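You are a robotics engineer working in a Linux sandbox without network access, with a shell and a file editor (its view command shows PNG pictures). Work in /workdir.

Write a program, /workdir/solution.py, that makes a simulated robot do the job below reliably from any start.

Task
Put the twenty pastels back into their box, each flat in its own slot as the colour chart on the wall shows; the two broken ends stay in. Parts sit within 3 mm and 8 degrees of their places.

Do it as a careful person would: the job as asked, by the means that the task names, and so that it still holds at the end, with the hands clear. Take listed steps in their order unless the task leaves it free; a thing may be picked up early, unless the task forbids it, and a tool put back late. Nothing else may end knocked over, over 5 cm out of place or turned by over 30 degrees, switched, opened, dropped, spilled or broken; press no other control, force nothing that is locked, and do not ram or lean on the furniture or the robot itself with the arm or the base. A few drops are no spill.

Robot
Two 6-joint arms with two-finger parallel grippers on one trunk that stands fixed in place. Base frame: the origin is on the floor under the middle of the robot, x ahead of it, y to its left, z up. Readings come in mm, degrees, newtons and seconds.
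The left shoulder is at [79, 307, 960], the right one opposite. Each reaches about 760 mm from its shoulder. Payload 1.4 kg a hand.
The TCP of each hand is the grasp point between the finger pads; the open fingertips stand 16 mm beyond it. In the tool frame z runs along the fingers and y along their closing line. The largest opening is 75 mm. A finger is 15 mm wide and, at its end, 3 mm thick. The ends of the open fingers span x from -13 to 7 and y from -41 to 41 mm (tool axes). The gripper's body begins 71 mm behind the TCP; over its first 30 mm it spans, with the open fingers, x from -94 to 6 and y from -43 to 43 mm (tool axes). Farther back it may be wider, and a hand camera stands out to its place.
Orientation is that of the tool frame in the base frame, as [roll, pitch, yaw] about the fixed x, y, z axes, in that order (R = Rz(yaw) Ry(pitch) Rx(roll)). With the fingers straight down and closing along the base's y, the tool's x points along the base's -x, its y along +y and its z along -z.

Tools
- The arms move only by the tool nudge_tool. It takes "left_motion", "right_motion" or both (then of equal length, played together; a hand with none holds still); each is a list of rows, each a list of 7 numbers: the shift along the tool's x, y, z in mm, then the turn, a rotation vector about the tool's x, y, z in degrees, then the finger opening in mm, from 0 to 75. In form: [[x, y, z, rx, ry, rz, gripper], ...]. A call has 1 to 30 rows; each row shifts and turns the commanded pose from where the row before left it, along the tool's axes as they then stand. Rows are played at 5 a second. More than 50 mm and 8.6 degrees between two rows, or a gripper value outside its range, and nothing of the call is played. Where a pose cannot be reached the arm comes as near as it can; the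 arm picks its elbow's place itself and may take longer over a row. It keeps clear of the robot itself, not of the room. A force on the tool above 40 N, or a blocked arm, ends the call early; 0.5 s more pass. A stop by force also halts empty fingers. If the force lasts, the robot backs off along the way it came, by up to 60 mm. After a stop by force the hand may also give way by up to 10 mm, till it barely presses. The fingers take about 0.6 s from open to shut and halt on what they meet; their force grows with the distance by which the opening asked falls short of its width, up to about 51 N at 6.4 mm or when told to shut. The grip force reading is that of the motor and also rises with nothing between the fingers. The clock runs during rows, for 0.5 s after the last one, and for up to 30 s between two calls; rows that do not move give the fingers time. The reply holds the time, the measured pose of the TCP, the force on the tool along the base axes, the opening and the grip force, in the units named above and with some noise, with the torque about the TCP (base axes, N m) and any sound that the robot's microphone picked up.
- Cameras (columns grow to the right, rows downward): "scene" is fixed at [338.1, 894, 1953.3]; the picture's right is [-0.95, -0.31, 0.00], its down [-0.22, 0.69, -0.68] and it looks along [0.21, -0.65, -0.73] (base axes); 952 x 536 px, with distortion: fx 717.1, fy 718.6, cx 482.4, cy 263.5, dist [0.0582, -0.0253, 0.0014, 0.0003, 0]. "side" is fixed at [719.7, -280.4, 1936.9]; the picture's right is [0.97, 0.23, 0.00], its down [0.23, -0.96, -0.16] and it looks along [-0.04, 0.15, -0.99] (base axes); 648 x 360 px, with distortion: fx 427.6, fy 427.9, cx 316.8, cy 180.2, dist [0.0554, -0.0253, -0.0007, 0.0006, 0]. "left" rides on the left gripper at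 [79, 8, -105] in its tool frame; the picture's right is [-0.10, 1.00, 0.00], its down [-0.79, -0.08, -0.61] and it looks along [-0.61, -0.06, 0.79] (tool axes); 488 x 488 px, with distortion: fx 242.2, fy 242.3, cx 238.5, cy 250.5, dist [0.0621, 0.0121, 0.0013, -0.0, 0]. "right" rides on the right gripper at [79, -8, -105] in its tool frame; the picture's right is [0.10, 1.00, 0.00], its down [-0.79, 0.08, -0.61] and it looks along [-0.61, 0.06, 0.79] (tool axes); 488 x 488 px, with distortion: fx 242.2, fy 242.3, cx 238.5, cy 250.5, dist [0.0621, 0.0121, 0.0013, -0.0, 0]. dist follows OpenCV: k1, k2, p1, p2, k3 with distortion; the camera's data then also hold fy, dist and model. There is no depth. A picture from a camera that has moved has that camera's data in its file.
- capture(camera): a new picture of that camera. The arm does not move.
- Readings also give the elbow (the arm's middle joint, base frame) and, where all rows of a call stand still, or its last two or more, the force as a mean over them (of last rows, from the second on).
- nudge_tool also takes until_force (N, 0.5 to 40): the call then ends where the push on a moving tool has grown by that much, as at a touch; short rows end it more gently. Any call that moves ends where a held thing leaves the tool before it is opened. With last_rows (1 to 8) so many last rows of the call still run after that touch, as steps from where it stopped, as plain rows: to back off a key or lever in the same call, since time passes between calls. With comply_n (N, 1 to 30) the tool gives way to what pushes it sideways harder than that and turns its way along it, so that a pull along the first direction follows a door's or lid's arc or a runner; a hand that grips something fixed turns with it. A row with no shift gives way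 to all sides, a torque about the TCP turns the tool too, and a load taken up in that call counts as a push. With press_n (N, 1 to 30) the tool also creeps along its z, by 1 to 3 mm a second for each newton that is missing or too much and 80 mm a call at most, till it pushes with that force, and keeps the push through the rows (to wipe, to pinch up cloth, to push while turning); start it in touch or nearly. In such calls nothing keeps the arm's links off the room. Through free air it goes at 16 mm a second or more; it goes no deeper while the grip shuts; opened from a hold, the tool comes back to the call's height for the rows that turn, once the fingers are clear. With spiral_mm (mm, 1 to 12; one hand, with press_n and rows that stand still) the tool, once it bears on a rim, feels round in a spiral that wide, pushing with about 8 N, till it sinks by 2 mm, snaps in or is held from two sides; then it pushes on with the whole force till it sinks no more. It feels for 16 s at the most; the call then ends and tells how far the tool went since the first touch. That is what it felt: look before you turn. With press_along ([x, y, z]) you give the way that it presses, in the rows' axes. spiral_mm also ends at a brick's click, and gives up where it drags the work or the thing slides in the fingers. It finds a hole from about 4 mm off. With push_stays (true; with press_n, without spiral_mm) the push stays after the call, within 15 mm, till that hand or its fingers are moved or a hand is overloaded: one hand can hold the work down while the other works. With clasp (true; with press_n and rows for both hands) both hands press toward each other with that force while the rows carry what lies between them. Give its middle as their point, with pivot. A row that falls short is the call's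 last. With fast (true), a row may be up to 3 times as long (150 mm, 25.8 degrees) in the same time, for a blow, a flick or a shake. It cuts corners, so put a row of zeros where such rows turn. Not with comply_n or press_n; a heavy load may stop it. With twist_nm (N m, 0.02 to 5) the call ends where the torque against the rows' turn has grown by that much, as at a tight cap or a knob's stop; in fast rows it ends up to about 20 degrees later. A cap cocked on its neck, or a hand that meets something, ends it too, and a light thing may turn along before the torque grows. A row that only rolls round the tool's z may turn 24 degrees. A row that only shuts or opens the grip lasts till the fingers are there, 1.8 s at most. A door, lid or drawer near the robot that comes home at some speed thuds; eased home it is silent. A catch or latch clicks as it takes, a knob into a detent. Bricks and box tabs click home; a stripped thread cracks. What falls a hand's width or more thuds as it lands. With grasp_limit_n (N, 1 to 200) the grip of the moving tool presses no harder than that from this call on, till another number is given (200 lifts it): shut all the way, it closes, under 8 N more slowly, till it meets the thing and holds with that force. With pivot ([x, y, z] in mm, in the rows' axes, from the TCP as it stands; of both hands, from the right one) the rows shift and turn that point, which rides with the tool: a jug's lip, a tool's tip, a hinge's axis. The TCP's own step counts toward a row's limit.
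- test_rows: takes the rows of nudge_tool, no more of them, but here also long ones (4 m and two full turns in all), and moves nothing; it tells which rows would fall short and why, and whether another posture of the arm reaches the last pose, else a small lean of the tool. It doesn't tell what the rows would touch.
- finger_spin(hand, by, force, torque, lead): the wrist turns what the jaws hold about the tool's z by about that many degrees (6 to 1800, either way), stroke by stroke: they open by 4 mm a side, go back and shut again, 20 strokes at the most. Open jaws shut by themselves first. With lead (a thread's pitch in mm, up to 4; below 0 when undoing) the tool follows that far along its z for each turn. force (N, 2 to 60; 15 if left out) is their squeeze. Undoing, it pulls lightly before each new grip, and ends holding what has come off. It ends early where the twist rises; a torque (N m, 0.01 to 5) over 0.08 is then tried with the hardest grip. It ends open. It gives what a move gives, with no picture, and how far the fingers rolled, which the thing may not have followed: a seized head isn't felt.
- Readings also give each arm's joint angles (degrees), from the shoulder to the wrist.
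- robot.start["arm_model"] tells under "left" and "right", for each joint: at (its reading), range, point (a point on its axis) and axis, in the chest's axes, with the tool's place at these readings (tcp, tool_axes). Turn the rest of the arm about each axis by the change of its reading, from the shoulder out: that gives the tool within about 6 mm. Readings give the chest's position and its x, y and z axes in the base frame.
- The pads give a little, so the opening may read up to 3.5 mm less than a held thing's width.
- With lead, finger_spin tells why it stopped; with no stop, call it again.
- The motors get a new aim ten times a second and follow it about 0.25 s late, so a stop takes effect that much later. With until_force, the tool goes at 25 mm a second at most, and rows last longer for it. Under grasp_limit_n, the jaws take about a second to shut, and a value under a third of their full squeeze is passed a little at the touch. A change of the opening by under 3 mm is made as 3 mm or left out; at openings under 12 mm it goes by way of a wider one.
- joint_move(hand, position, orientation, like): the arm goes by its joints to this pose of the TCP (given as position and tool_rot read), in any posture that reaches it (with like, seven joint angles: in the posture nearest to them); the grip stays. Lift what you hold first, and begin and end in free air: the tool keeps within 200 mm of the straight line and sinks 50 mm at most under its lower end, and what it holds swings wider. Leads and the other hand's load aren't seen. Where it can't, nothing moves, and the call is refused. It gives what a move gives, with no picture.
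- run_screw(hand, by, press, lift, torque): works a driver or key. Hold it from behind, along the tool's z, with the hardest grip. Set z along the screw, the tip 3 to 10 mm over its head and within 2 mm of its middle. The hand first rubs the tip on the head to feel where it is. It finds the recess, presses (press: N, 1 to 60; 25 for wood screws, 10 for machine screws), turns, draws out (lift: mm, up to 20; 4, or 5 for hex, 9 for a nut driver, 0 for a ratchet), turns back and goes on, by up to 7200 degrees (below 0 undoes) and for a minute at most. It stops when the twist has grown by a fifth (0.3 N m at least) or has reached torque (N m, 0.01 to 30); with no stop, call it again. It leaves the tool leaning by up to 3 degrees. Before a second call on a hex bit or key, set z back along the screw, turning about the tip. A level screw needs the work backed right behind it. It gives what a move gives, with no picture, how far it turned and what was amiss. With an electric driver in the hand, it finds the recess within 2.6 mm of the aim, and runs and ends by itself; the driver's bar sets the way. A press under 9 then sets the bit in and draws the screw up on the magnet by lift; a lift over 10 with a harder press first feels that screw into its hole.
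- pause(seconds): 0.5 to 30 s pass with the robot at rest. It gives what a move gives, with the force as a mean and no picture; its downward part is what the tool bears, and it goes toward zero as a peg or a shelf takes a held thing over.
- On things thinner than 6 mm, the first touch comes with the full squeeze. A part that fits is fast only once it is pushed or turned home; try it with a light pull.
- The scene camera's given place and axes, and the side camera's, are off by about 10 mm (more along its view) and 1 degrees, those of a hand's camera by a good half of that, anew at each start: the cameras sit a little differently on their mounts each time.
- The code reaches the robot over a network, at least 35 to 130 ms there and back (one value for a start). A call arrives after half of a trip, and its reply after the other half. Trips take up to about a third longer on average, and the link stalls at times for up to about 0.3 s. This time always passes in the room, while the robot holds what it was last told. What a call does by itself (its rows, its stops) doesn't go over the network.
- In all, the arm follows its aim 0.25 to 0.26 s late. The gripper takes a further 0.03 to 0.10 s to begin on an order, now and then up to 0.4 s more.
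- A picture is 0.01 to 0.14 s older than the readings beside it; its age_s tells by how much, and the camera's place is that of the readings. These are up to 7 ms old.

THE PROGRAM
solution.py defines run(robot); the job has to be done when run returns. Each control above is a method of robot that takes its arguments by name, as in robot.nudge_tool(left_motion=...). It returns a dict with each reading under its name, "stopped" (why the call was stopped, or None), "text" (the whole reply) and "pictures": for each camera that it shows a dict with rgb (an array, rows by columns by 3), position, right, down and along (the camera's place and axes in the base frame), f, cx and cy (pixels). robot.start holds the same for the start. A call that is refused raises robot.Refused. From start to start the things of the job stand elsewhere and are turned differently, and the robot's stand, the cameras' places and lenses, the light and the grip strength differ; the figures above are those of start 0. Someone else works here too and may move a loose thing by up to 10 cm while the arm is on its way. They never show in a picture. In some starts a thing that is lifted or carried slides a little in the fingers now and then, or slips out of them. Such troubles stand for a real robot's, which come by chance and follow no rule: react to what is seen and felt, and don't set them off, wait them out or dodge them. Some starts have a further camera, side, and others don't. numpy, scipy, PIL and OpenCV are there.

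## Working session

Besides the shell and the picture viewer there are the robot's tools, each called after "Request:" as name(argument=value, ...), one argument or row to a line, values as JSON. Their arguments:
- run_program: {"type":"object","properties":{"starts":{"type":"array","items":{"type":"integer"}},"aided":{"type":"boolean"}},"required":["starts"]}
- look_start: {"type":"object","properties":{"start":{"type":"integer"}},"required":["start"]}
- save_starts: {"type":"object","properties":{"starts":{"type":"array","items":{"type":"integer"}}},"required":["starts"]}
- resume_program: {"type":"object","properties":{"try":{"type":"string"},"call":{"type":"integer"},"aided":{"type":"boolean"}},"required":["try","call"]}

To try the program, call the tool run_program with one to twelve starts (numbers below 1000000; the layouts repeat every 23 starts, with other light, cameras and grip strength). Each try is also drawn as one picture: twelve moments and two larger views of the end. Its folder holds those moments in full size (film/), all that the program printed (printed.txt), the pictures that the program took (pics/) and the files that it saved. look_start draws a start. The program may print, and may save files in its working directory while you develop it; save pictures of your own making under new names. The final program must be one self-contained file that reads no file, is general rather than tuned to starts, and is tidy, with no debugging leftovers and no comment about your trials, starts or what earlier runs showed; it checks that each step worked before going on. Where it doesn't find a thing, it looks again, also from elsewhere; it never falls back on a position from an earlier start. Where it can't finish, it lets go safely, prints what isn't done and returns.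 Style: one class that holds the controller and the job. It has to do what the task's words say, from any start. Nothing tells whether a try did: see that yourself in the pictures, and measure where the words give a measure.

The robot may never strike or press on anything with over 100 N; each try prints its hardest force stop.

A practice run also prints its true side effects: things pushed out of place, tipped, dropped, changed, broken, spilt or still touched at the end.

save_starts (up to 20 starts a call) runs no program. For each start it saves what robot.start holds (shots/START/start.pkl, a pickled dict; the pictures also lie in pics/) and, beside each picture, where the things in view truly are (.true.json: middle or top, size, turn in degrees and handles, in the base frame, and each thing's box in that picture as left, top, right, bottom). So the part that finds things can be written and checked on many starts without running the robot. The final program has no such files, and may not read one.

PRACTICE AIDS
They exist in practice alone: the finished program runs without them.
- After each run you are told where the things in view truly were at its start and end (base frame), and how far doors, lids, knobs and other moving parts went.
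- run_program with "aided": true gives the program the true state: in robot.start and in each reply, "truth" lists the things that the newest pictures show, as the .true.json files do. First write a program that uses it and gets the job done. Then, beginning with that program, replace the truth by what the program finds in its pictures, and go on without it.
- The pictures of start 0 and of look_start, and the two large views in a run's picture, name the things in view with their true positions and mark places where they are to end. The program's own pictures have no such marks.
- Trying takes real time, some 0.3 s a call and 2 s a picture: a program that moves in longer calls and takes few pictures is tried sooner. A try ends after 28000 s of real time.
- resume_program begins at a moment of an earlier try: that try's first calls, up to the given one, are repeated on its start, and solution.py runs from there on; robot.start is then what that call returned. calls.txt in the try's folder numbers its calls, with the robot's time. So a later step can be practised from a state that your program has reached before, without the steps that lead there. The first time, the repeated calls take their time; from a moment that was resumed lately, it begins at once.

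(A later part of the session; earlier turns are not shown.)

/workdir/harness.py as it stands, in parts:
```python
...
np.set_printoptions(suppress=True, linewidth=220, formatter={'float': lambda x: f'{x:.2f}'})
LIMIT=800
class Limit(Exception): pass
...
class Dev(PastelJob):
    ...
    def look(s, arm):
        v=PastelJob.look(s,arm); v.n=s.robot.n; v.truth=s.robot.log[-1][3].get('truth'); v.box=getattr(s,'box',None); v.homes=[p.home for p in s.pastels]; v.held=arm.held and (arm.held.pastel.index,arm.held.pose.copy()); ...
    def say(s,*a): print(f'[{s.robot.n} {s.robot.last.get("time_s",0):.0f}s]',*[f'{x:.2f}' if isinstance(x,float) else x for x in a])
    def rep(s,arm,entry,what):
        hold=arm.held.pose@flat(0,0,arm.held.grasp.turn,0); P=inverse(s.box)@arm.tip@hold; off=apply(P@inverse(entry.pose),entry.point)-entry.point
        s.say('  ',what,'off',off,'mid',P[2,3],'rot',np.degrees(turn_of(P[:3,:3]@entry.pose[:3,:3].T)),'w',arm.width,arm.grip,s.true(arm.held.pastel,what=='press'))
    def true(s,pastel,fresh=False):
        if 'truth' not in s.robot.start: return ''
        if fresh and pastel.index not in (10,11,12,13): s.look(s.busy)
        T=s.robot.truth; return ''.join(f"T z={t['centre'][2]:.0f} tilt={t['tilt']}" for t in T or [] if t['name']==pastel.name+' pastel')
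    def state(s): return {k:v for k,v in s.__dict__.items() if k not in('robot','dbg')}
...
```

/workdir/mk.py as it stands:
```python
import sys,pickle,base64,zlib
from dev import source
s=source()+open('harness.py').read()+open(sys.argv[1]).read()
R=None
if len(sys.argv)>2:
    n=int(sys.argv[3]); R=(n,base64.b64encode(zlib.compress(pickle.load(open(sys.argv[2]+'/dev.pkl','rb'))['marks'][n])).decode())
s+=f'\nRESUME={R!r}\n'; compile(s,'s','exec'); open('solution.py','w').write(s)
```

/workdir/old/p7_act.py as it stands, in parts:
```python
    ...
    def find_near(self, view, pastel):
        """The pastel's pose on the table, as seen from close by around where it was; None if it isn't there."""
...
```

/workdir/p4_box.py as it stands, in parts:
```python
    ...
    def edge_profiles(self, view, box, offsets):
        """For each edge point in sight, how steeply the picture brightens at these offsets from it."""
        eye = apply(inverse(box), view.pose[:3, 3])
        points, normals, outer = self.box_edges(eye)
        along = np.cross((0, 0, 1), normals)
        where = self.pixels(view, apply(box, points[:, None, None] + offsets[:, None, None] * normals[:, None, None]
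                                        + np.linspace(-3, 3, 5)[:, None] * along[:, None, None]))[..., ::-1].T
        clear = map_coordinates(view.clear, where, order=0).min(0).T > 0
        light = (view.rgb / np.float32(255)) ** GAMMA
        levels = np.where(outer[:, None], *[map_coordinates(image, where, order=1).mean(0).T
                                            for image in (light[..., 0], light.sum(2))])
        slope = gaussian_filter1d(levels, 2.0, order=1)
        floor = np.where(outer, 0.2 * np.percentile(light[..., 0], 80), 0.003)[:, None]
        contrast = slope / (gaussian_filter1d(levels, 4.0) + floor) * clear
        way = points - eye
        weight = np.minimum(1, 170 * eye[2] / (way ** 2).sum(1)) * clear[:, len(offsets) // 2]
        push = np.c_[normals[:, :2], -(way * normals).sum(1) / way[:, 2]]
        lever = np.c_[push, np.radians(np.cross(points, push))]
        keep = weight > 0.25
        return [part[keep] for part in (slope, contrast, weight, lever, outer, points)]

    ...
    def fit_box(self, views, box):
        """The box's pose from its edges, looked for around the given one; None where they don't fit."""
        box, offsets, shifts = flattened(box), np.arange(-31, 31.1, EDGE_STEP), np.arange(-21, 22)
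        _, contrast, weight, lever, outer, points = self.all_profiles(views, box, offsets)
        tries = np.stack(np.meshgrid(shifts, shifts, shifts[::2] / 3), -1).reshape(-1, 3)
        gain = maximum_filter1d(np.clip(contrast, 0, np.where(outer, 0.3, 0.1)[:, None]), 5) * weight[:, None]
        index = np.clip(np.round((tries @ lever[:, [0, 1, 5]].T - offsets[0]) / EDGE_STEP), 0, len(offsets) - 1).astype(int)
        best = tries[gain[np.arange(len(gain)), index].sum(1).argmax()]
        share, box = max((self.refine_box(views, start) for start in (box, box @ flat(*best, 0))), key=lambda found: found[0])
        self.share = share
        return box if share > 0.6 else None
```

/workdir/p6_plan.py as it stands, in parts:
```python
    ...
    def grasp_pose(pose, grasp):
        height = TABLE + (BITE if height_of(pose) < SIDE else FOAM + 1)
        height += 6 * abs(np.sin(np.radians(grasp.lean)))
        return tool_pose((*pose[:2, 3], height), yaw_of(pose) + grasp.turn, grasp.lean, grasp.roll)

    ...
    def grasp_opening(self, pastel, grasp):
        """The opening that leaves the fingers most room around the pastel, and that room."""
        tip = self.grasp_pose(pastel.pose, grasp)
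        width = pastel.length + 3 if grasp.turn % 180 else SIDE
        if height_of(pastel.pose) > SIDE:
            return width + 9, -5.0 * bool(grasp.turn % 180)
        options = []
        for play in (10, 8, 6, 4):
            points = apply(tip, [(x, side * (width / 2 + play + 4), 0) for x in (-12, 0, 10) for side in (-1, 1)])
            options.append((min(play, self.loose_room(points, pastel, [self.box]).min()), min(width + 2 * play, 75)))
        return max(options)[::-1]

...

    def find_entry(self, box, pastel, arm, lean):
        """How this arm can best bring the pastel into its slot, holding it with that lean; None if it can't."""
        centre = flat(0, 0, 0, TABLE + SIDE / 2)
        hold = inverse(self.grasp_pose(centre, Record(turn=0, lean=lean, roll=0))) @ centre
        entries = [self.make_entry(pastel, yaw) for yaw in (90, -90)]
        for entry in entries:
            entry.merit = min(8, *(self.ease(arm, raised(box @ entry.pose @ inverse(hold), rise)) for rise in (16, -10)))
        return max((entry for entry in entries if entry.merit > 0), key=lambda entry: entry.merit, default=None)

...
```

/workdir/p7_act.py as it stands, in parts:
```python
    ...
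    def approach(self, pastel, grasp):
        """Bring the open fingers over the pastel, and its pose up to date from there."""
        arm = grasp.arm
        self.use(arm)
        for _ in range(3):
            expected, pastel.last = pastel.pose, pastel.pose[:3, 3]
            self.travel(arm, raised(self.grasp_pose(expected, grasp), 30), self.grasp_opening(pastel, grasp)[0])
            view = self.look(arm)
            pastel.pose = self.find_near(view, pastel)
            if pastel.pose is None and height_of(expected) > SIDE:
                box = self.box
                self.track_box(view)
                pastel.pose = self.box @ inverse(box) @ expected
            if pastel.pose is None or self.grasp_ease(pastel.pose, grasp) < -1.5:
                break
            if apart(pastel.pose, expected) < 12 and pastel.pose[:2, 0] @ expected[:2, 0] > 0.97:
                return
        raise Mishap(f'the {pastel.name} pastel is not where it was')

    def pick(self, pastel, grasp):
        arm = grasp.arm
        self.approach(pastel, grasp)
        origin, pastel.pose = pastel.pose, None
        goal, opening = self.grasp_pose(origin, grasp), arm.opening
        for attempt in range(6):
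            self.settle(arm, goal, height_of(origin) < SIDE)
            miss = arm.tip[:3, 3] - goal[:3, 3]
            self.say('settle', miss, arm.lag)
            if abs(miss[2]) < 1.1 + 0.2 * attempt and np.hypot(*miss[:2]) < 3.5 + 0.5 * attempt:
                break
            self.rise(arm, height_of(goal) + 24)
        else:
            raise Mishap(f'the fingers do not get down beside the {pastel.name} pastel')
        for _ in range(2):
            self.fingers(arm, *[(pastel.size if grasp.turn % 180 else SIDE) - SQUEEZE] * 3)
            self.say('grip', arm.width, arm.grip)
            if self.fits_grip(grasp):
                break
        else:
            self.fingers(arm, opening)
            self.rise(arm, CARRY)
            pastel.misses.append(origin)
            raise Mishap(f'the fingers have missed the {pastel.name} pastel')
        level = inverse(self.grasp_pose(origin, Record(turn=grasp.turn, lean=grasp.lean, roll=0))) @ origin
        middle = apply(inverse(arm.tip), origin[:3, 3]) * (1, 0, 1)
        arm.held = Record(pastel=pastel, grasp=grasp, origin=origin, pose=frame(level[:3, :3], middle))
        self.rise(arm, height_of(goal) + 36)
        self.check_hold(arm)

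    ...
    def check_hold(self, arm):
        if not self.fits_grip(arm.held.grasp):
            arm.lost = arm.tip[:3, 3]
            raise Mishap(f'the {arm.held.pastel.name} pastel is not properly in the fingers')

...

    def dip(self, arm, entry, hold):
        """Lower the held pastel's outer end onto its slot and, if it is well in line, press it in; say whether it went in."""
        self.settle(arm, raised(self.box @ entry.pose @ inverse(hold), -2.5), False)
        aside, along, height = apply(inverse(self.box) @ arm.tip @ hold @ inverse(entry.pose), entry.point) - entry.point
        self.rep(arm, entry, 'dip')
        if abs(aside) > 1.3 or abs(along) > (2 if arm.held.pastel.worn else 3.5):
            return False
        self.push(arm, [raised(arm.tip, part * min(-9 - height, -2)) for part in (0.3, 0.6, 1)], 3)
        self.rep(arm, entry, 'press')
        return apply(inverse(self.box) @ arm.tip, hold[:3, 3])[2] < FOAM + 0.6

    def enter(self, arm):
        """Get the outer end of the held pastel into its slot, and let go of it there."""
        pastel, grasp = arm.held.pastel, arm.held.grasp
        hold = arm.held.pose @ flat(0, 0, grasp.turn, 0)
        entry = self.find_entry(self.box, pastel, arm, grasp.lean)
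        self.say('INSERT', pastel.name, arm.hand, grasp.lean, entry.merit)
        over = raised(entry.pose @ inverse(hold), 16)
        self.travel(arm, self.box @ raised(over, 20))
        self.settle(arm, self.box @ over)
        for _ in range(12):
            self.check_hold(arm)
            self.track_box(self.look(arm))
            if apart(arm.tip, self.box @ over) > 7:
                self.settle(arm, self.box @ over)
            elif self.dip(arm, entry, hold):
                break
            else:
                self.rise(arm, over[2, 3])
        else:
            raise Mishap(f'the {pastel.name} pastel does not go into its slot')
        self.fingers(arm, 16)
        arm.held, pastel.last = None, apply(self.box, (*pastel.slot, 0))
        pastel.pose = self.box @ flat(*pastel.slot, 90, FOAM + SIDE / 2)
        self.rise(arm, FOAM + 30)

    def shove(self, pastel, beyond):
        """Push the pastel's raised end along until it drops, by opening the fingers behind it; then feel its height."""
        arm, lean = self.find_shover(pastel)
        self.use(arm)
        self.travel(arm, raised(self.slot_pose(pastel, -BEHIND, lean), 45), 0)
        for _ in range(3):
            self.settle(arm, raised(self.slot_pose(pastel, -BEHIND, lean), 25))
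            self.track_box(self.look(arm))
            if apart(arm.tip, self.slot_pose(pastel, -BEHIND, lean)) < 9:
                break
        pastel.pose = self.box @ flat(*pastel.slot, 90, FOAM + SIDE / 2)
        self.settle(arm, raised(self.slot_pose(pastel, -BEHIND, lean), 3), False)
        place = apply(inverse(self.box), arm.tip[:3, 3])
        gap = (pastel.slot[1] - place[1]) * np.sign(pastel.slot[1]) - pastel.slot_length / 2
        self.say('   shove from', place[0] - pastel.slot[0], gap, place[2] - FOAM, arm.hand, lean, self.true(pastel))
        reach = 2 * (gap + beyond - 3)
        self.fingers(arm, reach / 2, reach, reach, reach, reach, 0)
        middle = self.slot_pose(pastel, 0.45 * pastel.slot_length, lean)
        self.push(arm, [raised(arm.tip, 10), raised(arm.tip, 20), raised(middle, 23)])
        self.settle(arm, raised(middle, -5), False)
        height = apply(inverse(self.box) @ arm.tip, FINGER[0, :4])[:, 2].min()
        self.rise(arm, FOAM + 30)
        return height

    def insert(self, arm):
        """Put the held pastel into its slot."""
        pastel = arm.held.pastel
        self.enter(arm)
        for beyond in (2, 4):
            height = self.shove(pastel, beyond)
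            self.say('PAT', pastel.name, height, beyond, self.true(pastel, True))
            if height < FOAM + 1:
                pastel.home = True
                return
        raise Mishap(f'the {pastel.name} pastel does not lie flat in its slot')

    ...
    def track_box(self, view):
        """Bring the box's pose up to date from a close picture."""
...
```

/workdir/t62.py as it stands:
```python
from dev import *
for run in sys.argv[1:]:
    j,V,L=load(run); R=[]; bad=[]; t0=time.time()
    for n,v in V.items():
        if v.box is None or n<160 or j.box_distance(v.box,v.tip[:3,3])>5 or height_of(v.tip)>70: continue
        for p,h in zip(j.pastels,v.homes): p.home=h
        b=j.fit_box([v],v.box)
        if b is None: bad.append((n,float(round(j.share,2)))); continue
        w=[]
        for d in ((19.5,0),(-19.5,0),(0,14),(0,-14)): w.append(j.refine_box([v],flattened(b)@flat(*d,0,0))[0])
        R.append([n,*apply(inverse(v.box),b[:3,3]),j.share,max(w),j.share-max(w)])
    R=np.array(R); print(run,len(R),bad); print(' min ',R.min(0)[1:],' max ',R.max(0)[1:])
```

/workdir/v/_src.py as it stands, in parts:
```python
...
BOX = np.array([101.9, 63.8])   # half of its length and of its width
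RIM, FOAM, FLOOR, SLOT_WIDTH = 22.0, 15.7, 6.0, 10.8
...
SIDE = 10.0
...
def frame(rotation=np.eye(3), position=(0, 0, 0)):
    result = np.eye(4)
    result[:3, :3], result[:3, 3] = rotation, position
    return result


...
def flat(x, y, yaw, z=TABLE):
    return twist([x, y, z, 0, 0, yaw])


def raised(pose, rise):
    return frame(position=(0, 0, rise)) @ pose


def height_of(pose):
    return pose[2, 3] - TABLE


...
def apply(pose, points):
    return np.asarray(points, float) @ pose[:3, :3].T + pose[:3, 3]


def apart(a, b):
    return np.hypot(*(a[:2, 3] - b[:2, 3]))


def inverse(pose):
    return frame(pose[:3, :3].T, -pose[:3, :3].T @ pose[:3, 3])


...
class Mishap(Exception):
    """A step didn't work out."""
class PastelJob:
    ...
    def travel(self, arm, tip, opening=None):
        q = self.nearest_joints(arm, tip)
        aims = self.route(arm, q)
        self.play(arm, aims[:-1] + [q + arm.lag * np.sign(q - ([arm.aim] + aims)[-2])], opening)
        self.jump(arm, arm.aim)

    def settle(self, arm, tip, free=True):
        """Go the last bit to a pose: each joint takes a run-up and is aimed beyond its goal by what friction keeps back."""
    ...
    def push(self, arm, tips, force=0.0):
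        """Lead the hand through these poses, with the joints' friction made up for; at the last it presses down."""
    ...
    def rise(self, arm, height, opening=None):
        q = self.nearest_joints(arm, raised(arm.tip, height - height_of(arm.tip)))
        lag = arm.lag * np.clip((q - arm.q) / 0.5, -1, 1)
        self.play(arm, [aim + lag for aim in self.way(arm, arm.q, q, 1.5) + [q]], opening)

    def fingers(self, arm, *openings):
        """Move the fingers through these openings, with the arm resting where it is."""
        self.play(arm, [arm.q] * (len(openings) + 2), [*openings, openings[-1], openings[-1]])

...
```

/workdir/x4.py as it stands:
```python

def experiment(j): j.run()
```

View /workdir/v/a.png

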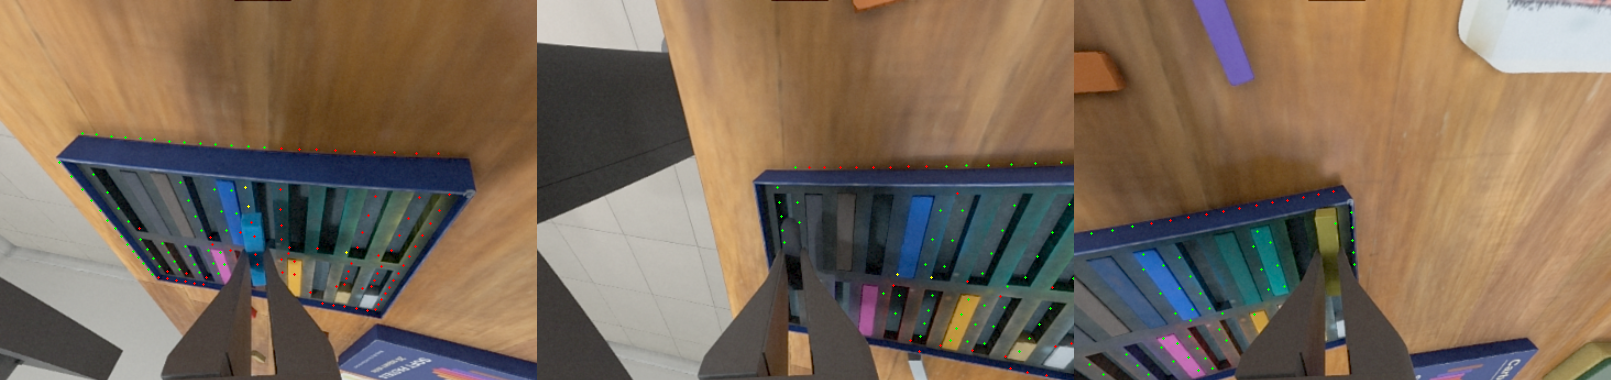

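```bash
cd /workdir && python3 - <<'E'
s=open('p4_box.py').read()
a=s.index("        levels = np.where(outer[:, None]"); b=s.index("        way = points - eye\n")
s=s[:a]+'''        red, green, blue = (map_coordinates(light[..., k], where, order=1).mean(0).T for k in range(3))
        levels = red + (green + blue) * ~outer[:, None]
        slope = gaussian_filter1d(levels, 2.0, order=1)
        reddening = maximum_filter1d(gaussian_filter1d((red - blue) / (red + blue + 0.003), 2.0, order=1), 7)
        contrast = np.where(outer[:, None], 2 * reddening, slope / (gaussian_filter1d(levels, 4.0) + 0.003)) * clear
'''+s[b:]
open('p4_box.py','w').write(s)
E
python3 t62.py 019_start114 015_start112 015_start117 015_start113 018_start114
```

```text
019_start114 75 []
 min  [ -2.82  -2.23  -1.35   0.80   0.48   0.08]  max  [  2.39   3.18   1.01   0.97   0.86   0.41]
015_start112 59 []
 min  [ -5.09 -12.74  -2.12   0.76   0.00   0.03]  max  [ 16.42   7.53   1.96   0.97   0.79   0.97]
015_start117 55 [(411, 0.51)]
 min  [-15.08  -6.66  -1.18   0.79   0.00   0.17]  max  [ 14.55  11.42   3.44   0.97   0.75   0.97]
015_start113 60 []
 min  [ -9.20  -6.38  -1.33   0.77   0.00   0.03]  max  [ 19.27  15.44   0.97   0.97   0.77   0.94]
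018_start114 27 [(252, 0.0)]
 min  [ -2.75 -15.70  -0.77   0.70   0.00   0.06]  max  [  3.38  22.34   0.50   0.95   0.87   0.84]
```

```bash
cd /workdir && python3 - <<'E'
s=open('p4_box.py').read()
s=s.replace("share > 0.6 ","share > 0.65 ")
open('p4_box.py','w').write(s)
s=open('p7_act.py').read()
a=s.index('    def dip('); b=s.index('    def shove(')
s=s[:a]+'''    def dip(self, arm, entry, hold):
        """Lower the held pastel's outer end onto its slot until it lands well in line; then its height, or None."""
        shift = np.array([0, 0, -2.5])
        for _ in range(4):
            self.settle(arm, self.box @ frame(position=shift) @ entry.pose @ inverse(hold), False)
            off = apply(inverse(self.box) @ arm.tip @ hold @ inverse(entry.pose), entry.point) - entry.point
            self.rep(arm, entry, 'dip')
            if abs(off[0]) < 1.2 and abs(off[1]) < (1.5 if arm.held.pastel.worn else 3):
                return off[2]
            shift[:2] -= 0.5 * off[:2].clip(-3, 3)
            self.rise(arm, height_of(arm.tip) - off[2] + 16)
        return None

    def enter(self, arm):
        """Get the outer end of the held pastel into its slot, and let go of it there."""
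        pastel, grasp = arm.held.pastel, arm.held.grasp
        hold = arm.held.pose @ flat(0, 0, grasp.turn, 0)
        entry = self.find_entry(self.box, pastel, arm, grasp.lean, -3)
        if entry is None:
            raise Mishap(f'the slot of the {pastel.name} pastel is out of reach')
        self.say('INSERT', pastel.name, arm.hand, grasp.lean, entry.merit)
        over, presses = raised(entry.pose @ inverse(hold), 16), 0
        self.travel(arm, self.box @ raised(over, 20))
        for _ in range(7):
            self.settle(arm, self.box @ over)
            self.check_hold(arm)
            self.track_box(self.look(arm))
            height = self.dip(arm, entry, hold) if apart(arm.tip, self.box @ over) < 7 else None
            if height is not None:
                self.push(arm, [raised(arm.tip, part * min(-9 - height, -2)) for part in (0.3, 0.6, 1)], 3)
                self.rep(arm, entry, 'press')
                if apply(inverse(self.box) @ arm.tip, hold[:3, 3])[2] < FOAM + 3.1 - 0.6 * presses:
                    self.fingers(arm, 16)
                    arm.held, pastel.pose, pastel.misses = None, self.on_slot(pastel), []
                    return self.rise(arm, FOAM + 30)
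                self.rise(arm, over[2, 3] + 10)
                presses += 1
            if presses == 2:
                break
        raise Mishap(f'the {pastel.name} pastel does not go into its slot')

    def on_slot(self, pastel):
        return self.box @ flat(*pastel.slot, 90, FOAM + SIDE / 2)

'''+s[b:]
s=s.replace("pastel.pose = self.box @ flat(*pastel.slot, 90, FOAM + SIDE / 2)","pastel.pose = self.on_slot(pastel)")
s=s.replace("if height < FOAM + 1:","if height < FOAM + 1.6:")
s=s.replace('''            pastel.pose = self.find_near(view, pastel)
            if pastel.pose is None and height_of(expected) > SIDE:
                box = self.box
                self.track_box(view)
                pastel.pose = self.box @ inverse(box) @ expected
''','''            if height_of(expected) > SIDE:
                before = self.box
                self.track_box(view)
                pastel.pose = self.box @ inverse(before) @ expected
            seen = self.find_near(view, pastel)
            if seen is not None or height_of(expected) < SIDE:
                pastel.pose = seen
''')
s=s.replace('''        goal, opening = self.grasp_pose(origin, grasp), arm.opening
        for attempt in range(6):
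            self.settle(arm, goal, height_of(origin) < SIDE)
''','''        goal, opening, on_table = self.grasp_pose(origin, grasp), arm.opening, height_of(origin) < SIDE
        if not on_table:
            tips = apply(inverse(self.box) @ goal, [(0, side * (opening / 2 + 4), 0) for side in (-1, 1)])[:, :2]
            goal[:3, 3] -= self.box[:3, :2] @ (tips - tips.clip(2 - BOX, BOX - 2)).sum(0).clip(-4, 4)
        for attempt in range(6):
            self.settle(arm, goal, on_table)
''')
s=s.replace("if abs(miss[2]) < 1.1 + 0.2 * attempt and","if abs(miss[2]) < (1.1 + 0.2 * attempt if on_table else 1.5 + 1.2 * attempt) and")
open('p7_act.py','w').write(s)
s=open('p6_plan.py').read()
s=s.replace("def find_entry(self, box, pastel, arm, lean):","def find_entry(self, box, pastel, arm, lean, least=0):").replace("if entry.merit > 0)","if entry.merit > least)")
s=s.replace("return width + 9, -5.0","return width + 11, -5.0")
open('p6_plan.py','w').write(s)
s=open('harness.py').read()
s=s.replace("        if fresh and pastel.index not in (10,11,12,13): s.look(s.busy)\n","").replace("LIMIT=800","LIMIT=1150")
open('harness.py','w').write(s)
E
python3 mk.py x4.py
```

```text
(no output)
```

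Request:
run_program(
  starts=[118,119,120,121,122,123],
  aided=true,
)

```text
start 118: the program did not end by itself; ended at 1716 s after 1022 calls; force stops 0; side effects: pastel box was pushed out of place; picture: runs/020_start118/film.png
truly, at the start (base frame, mm): black pastel middle [500.0, 234.0, 765.0], turned 37.0 degrees; dark grey pastel middle [357.0, -93.0, 765.0], turned 59.0 degrees; umber pastel middle [519.0, 66.0, 765.0], turned 102.0 degrees; navy blue pastel middle [442.0, 119.0, 765.0], turned -175.0 degrees; royal blue pastel middle [363.0, -198.0, 765.0], turned 149.0 degrees; sky blue pastel middle [482.0, -258.0, 765.0], turned 162.0 degrees; dark green pastel middle [394.0, 59.0, 765.0], turned -5.0 degrees; teal pastel middle [529.0, -106.0, 765.0], turned -156.0 degrees; light green pastel middle [395.0, -375.0, 765.0], turned -49.0 degrees; yellow pastel middle [519.0, -11.0, 765.0], turned -2.0 degrees; dark brown pastel middle [448.0, -136.0, 765.0], turned -152.0 degrees; sienna pastel middle [371.0, -310.0, 765.0], turned -162.0 degrees; violet pastel middle [446.0, -37.0, 765.0], turned 32.0 degrees; magenta pastel middle [367.0, -30.0, 765.0], turned 150.0 degrees; red pastel middle [519.0, -385.0, 765.0], turned -61.0 degrees; dark orange pastel middle [378.0, 208.0, 765.0], turned -86.0 degrees
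truly, at the end (base frame, mm): black pastel middle [499.0, 233.0, 765.0], turned 37.0 degrees; dark grey pastel middle [368.0, 14.0, 765.0], turned -31.0 degrees; umber pastel middle [402.0, -82.0, 780.0], turned 89.0 degrees; navy blue pastel middle [424.0, -81.0, 777.0], turned 93.0 degrees; royal blue pastel middle [444.0, -81.0, 777.0], turned -87.0 degrees; sky blue pastel middle [464.0, -79.0, 771.0], turned -87.0 degrees; dark green pastel middle [481.0, -80.0, 780.0], turned 98.0 degrees; teal pastel middle [502.0, -76.0, 777.0], turned 93.0 degrees; light green pastel middle [521.0, -75.0, 771.0], turned -86.0 degrees; yellow pastel middle [540.0, -73.0, 771.0], turned 93.0 degrees; dark brown pastel middle [368.0, -148.0, 771.0], turned -87.0 degrees; sienna pastel middle [388.0, -147.0, 771.0], turned -87.0 degrees; violet pastel middle [408.0, -145.0, 771.0], turned -87.0 degrees; magenta pastel middle [427.0, -144.0, 771.0], turned 93.0 degrees; red pastel middle [446.0, -142.0, 777.0], turned 93.0 degrees; dark orange pastel middle [435.0, -5.0, 765.0], turned -120.0 degrees
 tilt=8
[924 1536s] box [-0.27 -0.42] -0.24 -0.05 0.80 drift [8.35 0.19] 0.69
[925 1539s]    dip off [-0.11 -0.25 -2.44] mid 22.64 rot [-0.01 -0.05 -0.05] w 9.00 32.70 T z=783 tilt=6
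[926 1540s]    press off [0.56 0.32 -4.44] mid 20.64 rot [-0.01 -0.14 -0.03] w 9.00 33.40 T z=783 tilt=6
[927 1542s] MISHAP the black pastel does not go into its slot
[930 1551s] lay 0.74
[932 1554s] FERRY peach left 180 14 0 [531.77 147.44 765.00] [480.00 28.00]
[936 1563s] settle [-0.05 1.10 0.52] [0.27 1.29 0.65 0.75 0.47 0.47]
[937 1565s] grip 9.00 33.50
[941 1571s] lay -0.04
[947 1579s] settle [-0.75 -0.92 0.58] [0.25 1.29 0.67 0.80 0.48 0.43]
[948 1581s] grip 9.00 33.90
[949 1582s] INSERT navy blue left 8 8
[953 1590s] box [0.31 0.07] -0.30 -0.15 0.84 drift [8.65 0.26] 0.55
[954 1593s]    dip off [-0.25 -0.60 -1.69] mid 23.48 rot [-0.15 -0.09 -0.18] w 9.00 34.20 T z=784 tilt=10
[955 1594s]    press off [0.02 -0.34 -8.18] mid 17.00 rot [-0.14 -0.13 -0.17] w 9.00 33.70 T z=778 tilt=8
[961 1604s] box [1.69 1.67] -0.09 0.27 0.81 drift [10.33 1.94] 0.82
[962 1606s]    shove from 3.49 16.13 5.89 left 30 T z=780 tilt=0
[966 1614s] PAT navy blue 17.44 2 T z=777 tilt=40
[970 1619s] box [0.09 -0.14] 0.03 -0.03 0.78 drift [10.42 1.80] 0.79
[971 1622s]    shove from 4.08 15.52 7.61 left 30 T z=777 tilt=40
[975 1630s] PAT navy blue 16.15 4 T z=777 tilt=44
[979 1637s] settle [-0.32 -0.69 2.34] [0.23 1.38 0.54 0.73 0.44 0.48]
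[981 1641s] settle [-0.53 0.06 -1.22] [0.21 1.29 0.65 0.81 0.49 0.50]
[982 1643s] grip 9.00 33.80
[983 1644s] INSERT umber left 8 8
[987 1649s] box [-1.93 1.84] -0.35 -1.19 0.86 drift [8.47 3.61] -0.41
[988 1652s]    dip off [0.79 -0.81 -0.73] mid 24.46 rot [-0.18 -0.17 0.04] w 9.00 33.50 T z=785 tilt=10
[989 1654s]    press off [0.99 -1.48 -7.57] mid 17.66 rot [-0.30 -0.27 0.08] w 9.00 33.40 T z=779 tilt=10
[995 1662s] box [2.43 0.45] 0.45 0.39 0.86 drift [10.91 4.05] -0.02
[996 1665s]    shove from 3.31 17.58 7.71 left 24 T z=780 tilt=11
[1000 1673s] PAT umber 13.44 2 T z=780 tilt=53
[1006 1687s] settle [0.55 -0.86 2.22] [0.36 1.38 0.52 0.57 0.54 0.56]
[1008 1690s] settle [0.78 -0.37 1.09] [0.38 1.35 0.62 0.67 0.56 0.54]
[1009 1692s] grip 9.00 33.70
[1010 1694s] INSERT dark green right 8 8
[1014 1701s] box [-5.29 3.16] -0.24 0.59 0.84 drift [5.62 7.21] 0.57
[1015 1703s]    dip off [-1.17 0.41 -3.26] mid 21.85 rot [-0.00 0.04 0.11] w 9.00 33.40 T z=782 tilt=9
[1016 1705s]    press off [-0.78 -0.36 -7.61] mid 17.46 rot [0.09 0.06 0.11] w 9.00 33.00 T z=779 tilt=9

start 119: the program ran to its end; ended at 1899 s after 1150 calls; force stops 0; side effects: pastel magenta broken; pastel black broken; pastel box was pushed out of place; picture: runs/020_start119/film.png
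truly, at the start (base frame, mm): black pastel middle [364.0, 204.0, 765.0], turned 128.0 degrees; dark grey pastel middle [353.0, -282.0, 765.0], turned -13.0 degrees; umber pastel middle [412.0, 284.0, 765.0], turned -153.0 degrees; navy blue pastel middle [522.0, 234.0, 765.0], turned 45.0 degrees; royal blue pastel middle [524.0, -264.0, 765.0], turned -83.0 degrees; sky blue pastel middle [514.0, 1.0, 765.0], turned -44.0 degrees; dark green pastel middle [416.0, 221.0, 765.0], turned 116.0 degrees; teal pastel middle [361.0, -341.0, 765.0], turned -154.0 degrees; light green pastel middle [478.0, -186.0, 765.0], turned 89.0 degrees; yellow pastel middle [473.0, 148.0, 765.0], turned -14.0 degrees; dark brown pastel middle [538.0, -122.0, 765.0], turned -89.0 degrees; sienna pastel middle [409.0, -133.0, 765.0], turned 140.0 degrees; violet pastel middle [356.0, 90.0, 765.0], turned -12.0 degrees; magenta pastel middle [506.0, 64.0, 765.0], turned 14.0 degrees; red pastel middle [455.0, -256.0, 765.0], turned 111.0 degrees; dark orange pastel middle [422.0, -58.0, 765.0], turned -51.0 degrees
truly, at the end (base frame, mm): black pastel middle [8095.0, -21851.0, -59995.0], turned 95.0 degrees; dark grey pastel middle [337.0, -59.0, 771.0], turned 96.0 degrees; umber pastel middle [356.0, -56.0, 771.0], turned 96.0 degrees; navy blue pastel middle [376.0, -54.0, 771.0], turned -84.0 degrees; royal blue pastel middle [395.0, -53.0, 771.0], turned -84.0 degrees; sky blue pastel middle [414.0, -50.0, 777.0], turned -84.0 degrees; dark green pastel middle [434.0, -49.0, 771.0], turned 96.0 degrees; teal pastel middle [453.0, -46.0, 771.0], turned -84.0 degrees; light green pastel middle [472.0, -44.0, 771.0], turned 96.0 degrees; yellow pastel middle [469.0, 147.0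, 765.0], turned -15.0 degrees; dark brown pastel middle [322.0, -123.0, 771.0], turned 96.0 degrees; sienna pastel middle [341.0, -121.0, 771.0], turned 96.0 degrees; violet pastel middle [445.0, -198.0, 765.0], turned 0.0 degrees; magenta pastel middle [8103.0, -3851.0, -59997.0], turned 97.0 degrees; red pastel middle [400.0, -114.0, 771.0], turned 96.0 degrees; dark orange pastel middle [419.0, -112.0, 771.0], turned -84.0 degrees
ack pastel is nowhere to be seen
[1050 1763s] FERRY magenta right 0 0 0 [380.32 -114.18 780.70] [448.00 -244.00]
[1053 1769s] box [-0.55 -0.25] -0.25 0.18 0.91 drift [-10.36 9.92] 2.41
[1054 1772s] settle [-1.37 -0.82 0.65] [0.34 1.07 0.92 0.90 0.70 0.55]
[1055 1773s] grip 7.40 0.10
[1056 1775s] grip 7.40 0.10
[1058 1778s] MISHAP the fingers have missed the magenta pastel
call limit
......................................................................................................................................................
......................................................................................................................................................
......................................................................................................................................................
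......................................................................................................................................................
......................................................................................................................................................
......................................................................................................................................................
......................................................................................................................................................
......................................................................................................................................................
......................................................................................................................................................
......................................................................................................................................................
......................................................................................................................................................
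......................................................................................................................................................
......................................................................................................................................................
......................................................................................................................................................

start 120: the program ran to its end; ended at 1935 s after 1150 calls; force stops 0; side effects: pastel box was pushed out of place; picture: runs/020_start120/film.png
truly, at the start (base frame, mm): black pastel middle [534.0, 142.0, 765.0], turned 10.0 degrees; dark grey pastel middle [514.0, -221.0, 765.0], turned -1.0 degrees; umber pastel middle [454.0, 330.0, 765.0], turned -6.0 degrees; navy blue pastel middle [521.0, 194.0, 765.0], turned 90.0 degrees; royal blue pastel middle [478.0, -273.0, 765.0], turned 68.0 degrees; sky blue pastel middle [406.0, 375.0, 765.0], turned -11.0 degrees; dark green pastel middle [367.0, 299.0, 765.0], turned 141.0 degrees; teal pastel middle [421.0, 142.0, 765.0], turned 143.0 degrees; light green pastel middle [368.0, -78.0, 765.0], turned -16.0 degrees; yellow pastel middle [525.0, 338.0, 765.0], turned -84.0 degrees; dark brown pastel middle [341.0, -155.0, 765.0], turned 85.0 degrees; sienna pastel middle [364.0, -245.0, 765.0], turned -27.0 degrees; violet pastel middle [478.0, 88.0, 765.0], turned 107.0 degrees; magenta pastel middle [471.0, 202.0, 765.0], turned 159.0 degrees; red pastel middle [352.0, 58.0, 765.0], turned 83.0 degrees; dark orange pastel middle [511.0, -35.0, 765.0], turned 140.0 degrees
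truly, at the end (base frame, mm): black pastel middle [327.0, 48.0, 775.0], turned -85.0 degrees; dark grey pastel middle [514.0, -221.0, 765.0], turned -1.0 degrees; umber pastel middle [366.0, 49.0, 771.0], turned -86.0 degrees; navy blue pastel middle [385.0, 50.0, 771.0], turned -85.0 degrees; royal blue pastel middle [405.0, 52.0, 771.0], turned 95.0 degrees; sky blue pastel middle [424.0, 54.0, 771.0], turned -85.0 degrees; dark green pastel middle [444.0, 55.0, 771.0], turned 95.0 degrees; teal pastel middle [463.0, 58.0, 771.0], turned 95.0 degrees; light green pastel middle [482.0, 60.0, 771.0], turned -85.0 degrees; yellow pastel middle [501.0, 62.0, 771.0], turned 95.0 degrees; dark brown pastel middle [330.0, -17.0, 771.0], turned 94.0 degrees; sienna pastel middle [350.0, -15.0, 771.0], turned 95.0 degrees; violet pastel middle [370.0, -14.0, 771.0], turned -85.0 degrees; magenta pastel middle [389.0, -12.0, 771.0], turned 95.0 degrees; red pastel middle [409.0, -10.0, 771.0], turned 95.0 degrees; dark orange pastel middle [428.0, -8.0, 771.0], turned 95.0 degrees
] w 9.30 15.70 T z=784 tilt=10
[1077 1815s]    press off [1.01 1.12 -9.40] mid 15.73 rot [-0.07 -0.20 0.14] w 9.30 16.40 T z=778 tilt=7
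[1083 1824s] box [0.28 0.63] 0.30 -0.03 0.93 drift [8.00 -10.21] 1.49
[1084 1827s]    shove from 0.51 15.40 3.23 left 0 T z=777 tilt=11
[1088 1835s] PAT umber 15.38 2 T z=771 tilt=0
[1093 1843s] MISHAP the black pastel is not where it was
call limit
......................................................................................................................................................
......................................................................................................................................................
......................................................................................................................................................
......................................................................................................................................................
......................................................................................................................................................
......................................................................................................................................................
......................................................................................................................................................
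......................................................................................................................................................
......................................................................................................................................................
......................................................................................................................................................
......................................................................................................................................................
......................................................................................................................................................
......................................................................................................................................................
......................................................................................................................................................

start 121: the program did not end by itself; ended at 1494 s after 908 calls; force stops 0; side effects: pastel box was pushed out of place; picture: runs/020_start121/film.png
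truly, at the start (base frame, mm): black pastel middle [489.0, 54.0, 765.0], turned 106.0 degrees; dark grey pastel middle [384.0, -268.0, 765.0], turned -101.0 degrees; umber pastel middle [541.0, 65.0, 765.0], turned -150.0 degrees; navy blue pastel middle [436.0, -183.0, 765.0], turned 136.0 degrees; royal blue pastel middle [450.0, -117.0, 765.0], turned -24.0 degrees; sky blue pastel middle [539.0, -50.0, 765.0], turned 77.0 degrees; dark green pastel middle [353.0, 156.0, 765.0], turned -34.0 degrees; teal pastel middle [514.0, -166.0, 765.0], turned 172.0 degrees; light green pastel middle [541.0, -382.0, 765.0], turned -121.0 degrees; yellow pastel middle [387.0, 79.0, 765.0], turned 134.0 degrees; dark brown pastel middle [404.0, -354.0, 765.0], turned -51.0 degrees; sienna pastel middle [517.0, -293.0, 765.0], turned -36.0 degrees; violet pastel middle [471.0, -384.0, 765.0], turned 44.0 degrees; magenta pastel middle [458.0, 139.0, 765.0], turned 166.0 degrees; red pastel middle [447.0, -260.0, 765.0], turned -175.0 degrees; dark orange pastel middle [415.0, -48.0, 765.0], turned -90.0 degrees
truly, at the end (base frame, mm): black pastel middle [483.0, 56.0, 765.0], turned 108.0 degrees; dark grey pastel middle [368.0, -98.0, 771.0], turned -83.0 degrees; umber pastel middle [387.0, -99.0, 776.0], turned 98.0 degrees; navy blue pastel middle [406.0, -93.0, 771.0], turned -83.0 degrees; royal blue pastel middle [426.0, -90.0, 771.0], turned 97.0 degrees; sky blue pastel middle [445.0, -87.0, 771.0], turned 97.0 degrees; dark green pastel middle [448.0, -210.0, 765.0], turned -178.0 degrees; teal pastel middle [483.0, -81.0, 771.0], turned -83.0 degrees; light green pastel middle [502.0, -79.0, 771.0], turned 97.0 degrees; yellow pastel middle [387.0, 79.0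, 765.0], turned 134.0 degrees; dark brown pastel middle [354.0, -162.0, 777.0], turned 97.0 degrees; sienna pastel middle [517.0, -293.0, 765.0], turned -36.0 degrees; violet pastel middle [394.0, -157.0, 777.0], turned 97.0 degrees; magenta pastel middle [458.0, 139.0, 765.0], turned 166.0 degrees; red pastel middle [447.0, -260.0, 765.0], turned -175.0 degrees; dark orange pastel middle [451.0, -149.0, 771.0], turned -83.0 degrees
]
[707 1174s] settle [-1.89 -0.36 3.23] [0.33 0.99 0.84 0.81 0.53 0.61]
[709 1177s] settle [-2.26 -0.25 3.34] [0.33 0.99 0.84 0.81 0.53 0.61]
[710 1179s] grip 7.00 0.60
[711 1180s] grip 7.00 0.30
[713 1183s] MISHAP the fingers have missed the dark brown pastel
[807 1310s] MISHAP the dark brown pastel is nowhere to be seen
[813 1324s] settle [-6.13 1.15 -4.69] [0.34 1.23 0.83 0.90 0.68 0.60]
[815 1328s] settle [-0.14 -2.33 2.72] [0.31 1.24 0.93 0.98 0.66 0.59]
[817 1332s] settle [-0.24 -2.32 1.09] [0.28 1.21 1.05 1.04 0.66 0.57]
[818 1333s] grip 9.40 11.20
[819 1335s] INSERT black left 8 8
[823 1340s] MISHAP the box is not where it was
[826 1346s] lay -0.69
[839 1368s] settle [-4.75 1.74 -2.24] [0.26 1.19 1.02 1.23 0.71 0.62]
[841 1372s] settle [-4.00 2.72 -2.23] [0.27 1.15 0.97 1.35 0.68 0.63]
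[843 1376s] settle [-3.23 1.75 -2.05] [0.28 1.11 0.95 1.44 0.69 0.66]
[845 1380s] settle [-0.30 0.84 -1.53] [0.30 1.07 0.91 1.38 0.69 0.69]
[846 1382s] grip 9.40 14.70
[847 1384s] INSERT dark green left 22 8
[851 1391s] box [-4.00 2.70] -0.96 0.18 0.71 drift [-9.39 -6.67] 4.07
[852 1394s]    dip off [-1.12 -1.44 -3.37] mid 21.80 rot [-0.11 -0.04 -0.10] w 9.40 14.90 T z=784 tilt=10
[853 1395s]    press off [-0.22 -1.80 -9.47] mid 15.78 rot [-0.31 -0.30 -0.23] w 9.40 14.80 T z=779 tilt=10
[861 1409s] box [3.80 -0.85] -0.53 0.02 0.90 drift [-5.54 -7.24] 4.09
[862 1412s]    shove from -0.07 15.53 6.39 right 0 T z=780 tilt=0
[866 1419s] PAT dark green 20.72 2 T z=780 tilt=0
[870 1424s] box [0.22 -0.58] -0.47 -0.05 0.91 drift [-5.28 -7.81] 4.04
[871 1426s]    shove from -0.36 15.64 5.62 right 0 T z=780 tilt=0
[875 1434s] PAT dark green 21.65 4 T z=780 tilt=0
[875 1434s] MISHAP the dark green pastel does not lie flat in its slot
[875 1434s] FERRY dark green right 0 0 0 [466.46 -85.31 780.15] [448.00 -212.00]
[878 1438s] box [-0.13 -1.75] -0.24 -0.16 0.87 drift [-5.28 -9.56] 3.88
[879 1441s] settle [-0.60 1.39 0.53] [0.34 1.04 0.92 0.84 0.56 0.62]
[880 1442s] grip 9.10 31.00
[884 1452s] lay -0.77
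[892 1466s] settle [1.67 -2.65 2.14] [0.30 1.12 0.98 1.36 0.69 0.68]
[894 1469s] settle [-1.00 -1.15 -0.91] [0.28 1.14 0.89 1.29 0.68 0.64]
[895 1471s] grip 9.10 12.20
[896 1472s] INSERT umber left 28 8
[900 1481s] box [-1.81 0.72] -0.59 -0.40 0.71 drift [-7.14 -8.96] 3.48
[901 1484s]    dip off [-0.09 -0.46 -1.09] mid 24.10 rot [-0.20 -0.18 -0.12] w 9.10 12.50 T z=784 tilt=10
[902 1485s]    press off [0.64 -0.78 -8.98] mid 16.30 rot [-0.38 -0.42 -0.10] w 9.10 11.90 T z=776 tilt=10

start 122: the program ran to its end; ended at 1953 s after 1150 calls; force stops 0; side effects: pastel violet broken; pastel magenta broken; pastel teal broken; pastel box was pushed out of place; picture: runs/020_start122/film.png
truly, at the start (base frame, mm): black pastel middle [379.0, 165.0, 765.0], turned 151.0 degrees; dark grey pastel middle [539.0, 118.0, 765.0], turned -72.0 degrees; umber pastel middle [528.0, -158.0, 765.0], turned -142.0 degrees; navy blue pastel middle [359.0, -435.0, 765.0], turned 147.0 degrees; royal blue pastel middle [408.0, -163.0, 765.0], turned -65.0 degrees; sky blue pastel middle [515.0, -101.0, 765.0], turned 170.0 degrees; dark green pastel middle [377.0, 35.0, 765.0], turned 140.0 degrees; teal pastel middle [445.0, -283.0, 765.0], turned 3.0 degrees; light green pastel middle [499.0, -355.0, 765.0], turned -15.0 degrees; yellow pastel middle [495.0, 77.0, 765.0], turned -96.0 degrees; dark brown pastel middle [388.0, -320.0, 765.0], turned -71.0 degrees; sienna pastel middle [518.0, -416.0, 765.0], turned 30.0 degrees; violet pastel middle [545.0, 20.0, 765.0], turned -131.0 degrees; magenta pastel middle [369.0, -79.0, 765.0], turned -15.0 degrees; red pastel middle [431.0, -403.0, 765.0], turned -101.0 degrees; dark orange pastel middle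 [443.0, 36.0, 765.0], turned 7.0 degrees
truly, at the end (base frame, mm): black pastel middle [352.0, -90.0, 777.0], turned 98.0 degrees; dark grey pastel middle [371.0, -86.0, 771.0], turned -82.0 degrees; umber pastel middle [390.0, -82.0, 771.0], turned -82.0 degrees; navy blue pastel middle [409.0, -79.0, 777.0], turned -82.0 degrees; royal blue pastel middle [429.0, -77.0, 771.0], turned -82.0 degrees; sky blue pastel middle [448.0, -74.0, 771.0], turned -82.0 degrees; dark green pastel middle [468.0, -71.0, 771.0], turned 98.0 degrees; teal pastel middle [8100.0, -18901.0, -59997.0], turned 97.0 degrees; light green pastel middle [505.0, -65.0, 771.0], turned -82.0 degrees; yellow pastel middle [525.0, -61.0, 771.0], turned -82.0 degrees; dark brown pastel middle [359.0, -150.0, 771.0], turned -82.0 degrees; sienna pastel middle [378.0, -147.0, 771.0], turned 98.0 degrees; violet pastel middle [8096.0, -2902.0, -59996.0], turned -85.0 degrees; magenta pastel middle [8096.0, -3902.0, -59996.0], turned 95.0 degrees; red pastel middle [436.0, -138.0, 771.0], turned -82.0 degrees; dark orange pastel middle [443.0, 36.0, 765.0], turned 7.0 degrees
3.25] 0.50 0.20 0.93 drift [2.15 12.68] 4.96
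[1058 1820s] settle [-2.22 -2.03 3.73] [0.28 1.29 0.79 0.94 0.69 0.50]
[1060 1824s] settle [-1.24 -1.25 3.59] [0.28 1.29 0.79 0.94 0.69 0.50]
[1062 1828s] settle [-2.47 -2.30 3.62] [0.28 1.29 0.79 0.94 0.69 0.50]
[1063 1830s] grip 7.00 0.10
[1064 1831s] grip 7.00 0.20
[1066 1834s] MISHAP the fingers have missed the black pastel
call limit
......................................................................................................................................................
......................................................................................................................................................
......................................................................................................................................................
......................................................................................................................................................
......................................................................................................................................................
......................................................................................................................................................
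......................................................................................................................................................
......................................................................................................................................................
......................................................................................................................................................
......................................................................................................................................................
......................................................................................................................................................
......................................................................................................................................................
......................................................................................................................................................
......................................................................................................................................................

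start 123: the program ran to its end; ended at 1949 s after 1150 calls; force stops 0; side effects: pastel box was pushed out of place; pastel white is still touched; picture: runs/020_start123/film.png
truly, at the start (base frame, mm): black pastel middle [375.0, 103.0, 765.0], turned 160.0 degrees; dark grey pastel middle [449.0, -48.0, 765.0], turned -149.0 degrees; umber pastel middle [448.0, 132.0, 765.0], turned -100.0 degrees; navy blue pastel middle [376.0, -264.0, 765.0], turned 133.0 degrees; royal blue pastel middle [370.0, -207.0, 765.0], turned 171.0 degrees; sky blue pastel middle [471.0, 65.0, 765.0], turned 1.0 degrees; dark green pastel middle [543.0, 265.0, 765.0], turned 51.0 degrees; teal pastel middle [498.0, -328.0, 765.0], turned -38.0 degrees; light green pastel middle [474.0, -102.0, 765.0], turned 15.0 degrees; yellow pastel middle [534.0, 119.0, 765.0], turned -104.0 degrees; dark brown pastel middle [389.0, -54.0, 765.0], turned 117.0 degrees; sienna pastel middle [523.0, -44.0, 765.0], turned -51.0 degrees; violet pastel middle [430.0, 7.0, 765.0], turned -146.0 degrees; magenta pastel middle [494.0, 177.0, 765.0], turned -99.0 degrees; red pastel middle [502.0, -261.0, 765.0], turned 0.0 degrees; dark orange pastel middle [435.0, 269.0, 765.0], turned -171.0 degrees
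truly, at the end (base frame, mm): black pastel middle [325.0, 33.0, 771.0], turned 94.0 degrees; dark grey pastel middle [344.0, 34.0, 771.0], turned -86.0 degrees; umber pastel middle [363.0, 36.0, 771.0], turned 94.0 degrees; navy blue pastel middle [383.0, 37.0, 771.0], turned -86.0 degrees; royal blue pastel middle [402.0, 39.0, 777.0], turned -86.0 degrees; sky blue pastel middle [422.0, 40.0, 771.0], turned -86.0 degrees; dark green pastel middle [442.0, 42.0, 771.0], turned -86.0 degrees; teal pastel middle [460.0, 44.0, 771.0], turned 94.0 degrees; light green pastel middle [479.0, 45.0, 777.0], turned 94.0 degrees; yellow pastel middle [499.0, 47.0, 771.0], turned 94.0 degrees; dark brown pastel middle [327.0, -30.0, 771.0], turned 95.0 degrees; sienna pastel middle [347.0, -28.0, 771.0], turned -85.0 degrees; violet pastel middle [367.0, -27.0, 771.0], turned -86.0 degrees; magenta pastel middle [387.0, -25.0, 771.0], turned 94.0 degrees; red pastel middle [406.0, -23.0, 771.0], turned 94.0 degrees; dark orange pastel middle [426.0, -22.0, 771.0], turned 94.0 degrees
grip 8.80 34.00
[1033 1788s] INSERT white right 8 7.73
[1037 1794s] MISHAP the box is not where it was
[1040 1801s] lay -0.41
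[1139 1929s] MISHAP the royal blue pastel is nowhere to be seen
[1143 1936s] settle [-1.29 -0.25 -0.40] [0.27 1.25 0.67 0.70 0.59 0.58]
[1144 1938s] grip 8.80 33.70
[1145 1940s] INSERT white right 8 8
[1149 1946s] MISHAP the box is not where it was
call limit
......................................................................................................................................................
......................................................................................................................................................
......................................................................................................................................................
......................................................................................................................................................
......................................................................................................................................................
......................................................................................................................................................
......................................................................................................................................................
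......................................................................................................................................................
......................................................................................................................................................
......................................................................................................................................................
......................................................................................................................................................
......................................................................................................................................................
......................................................................................................................................................
......................................................................................................................................................
```

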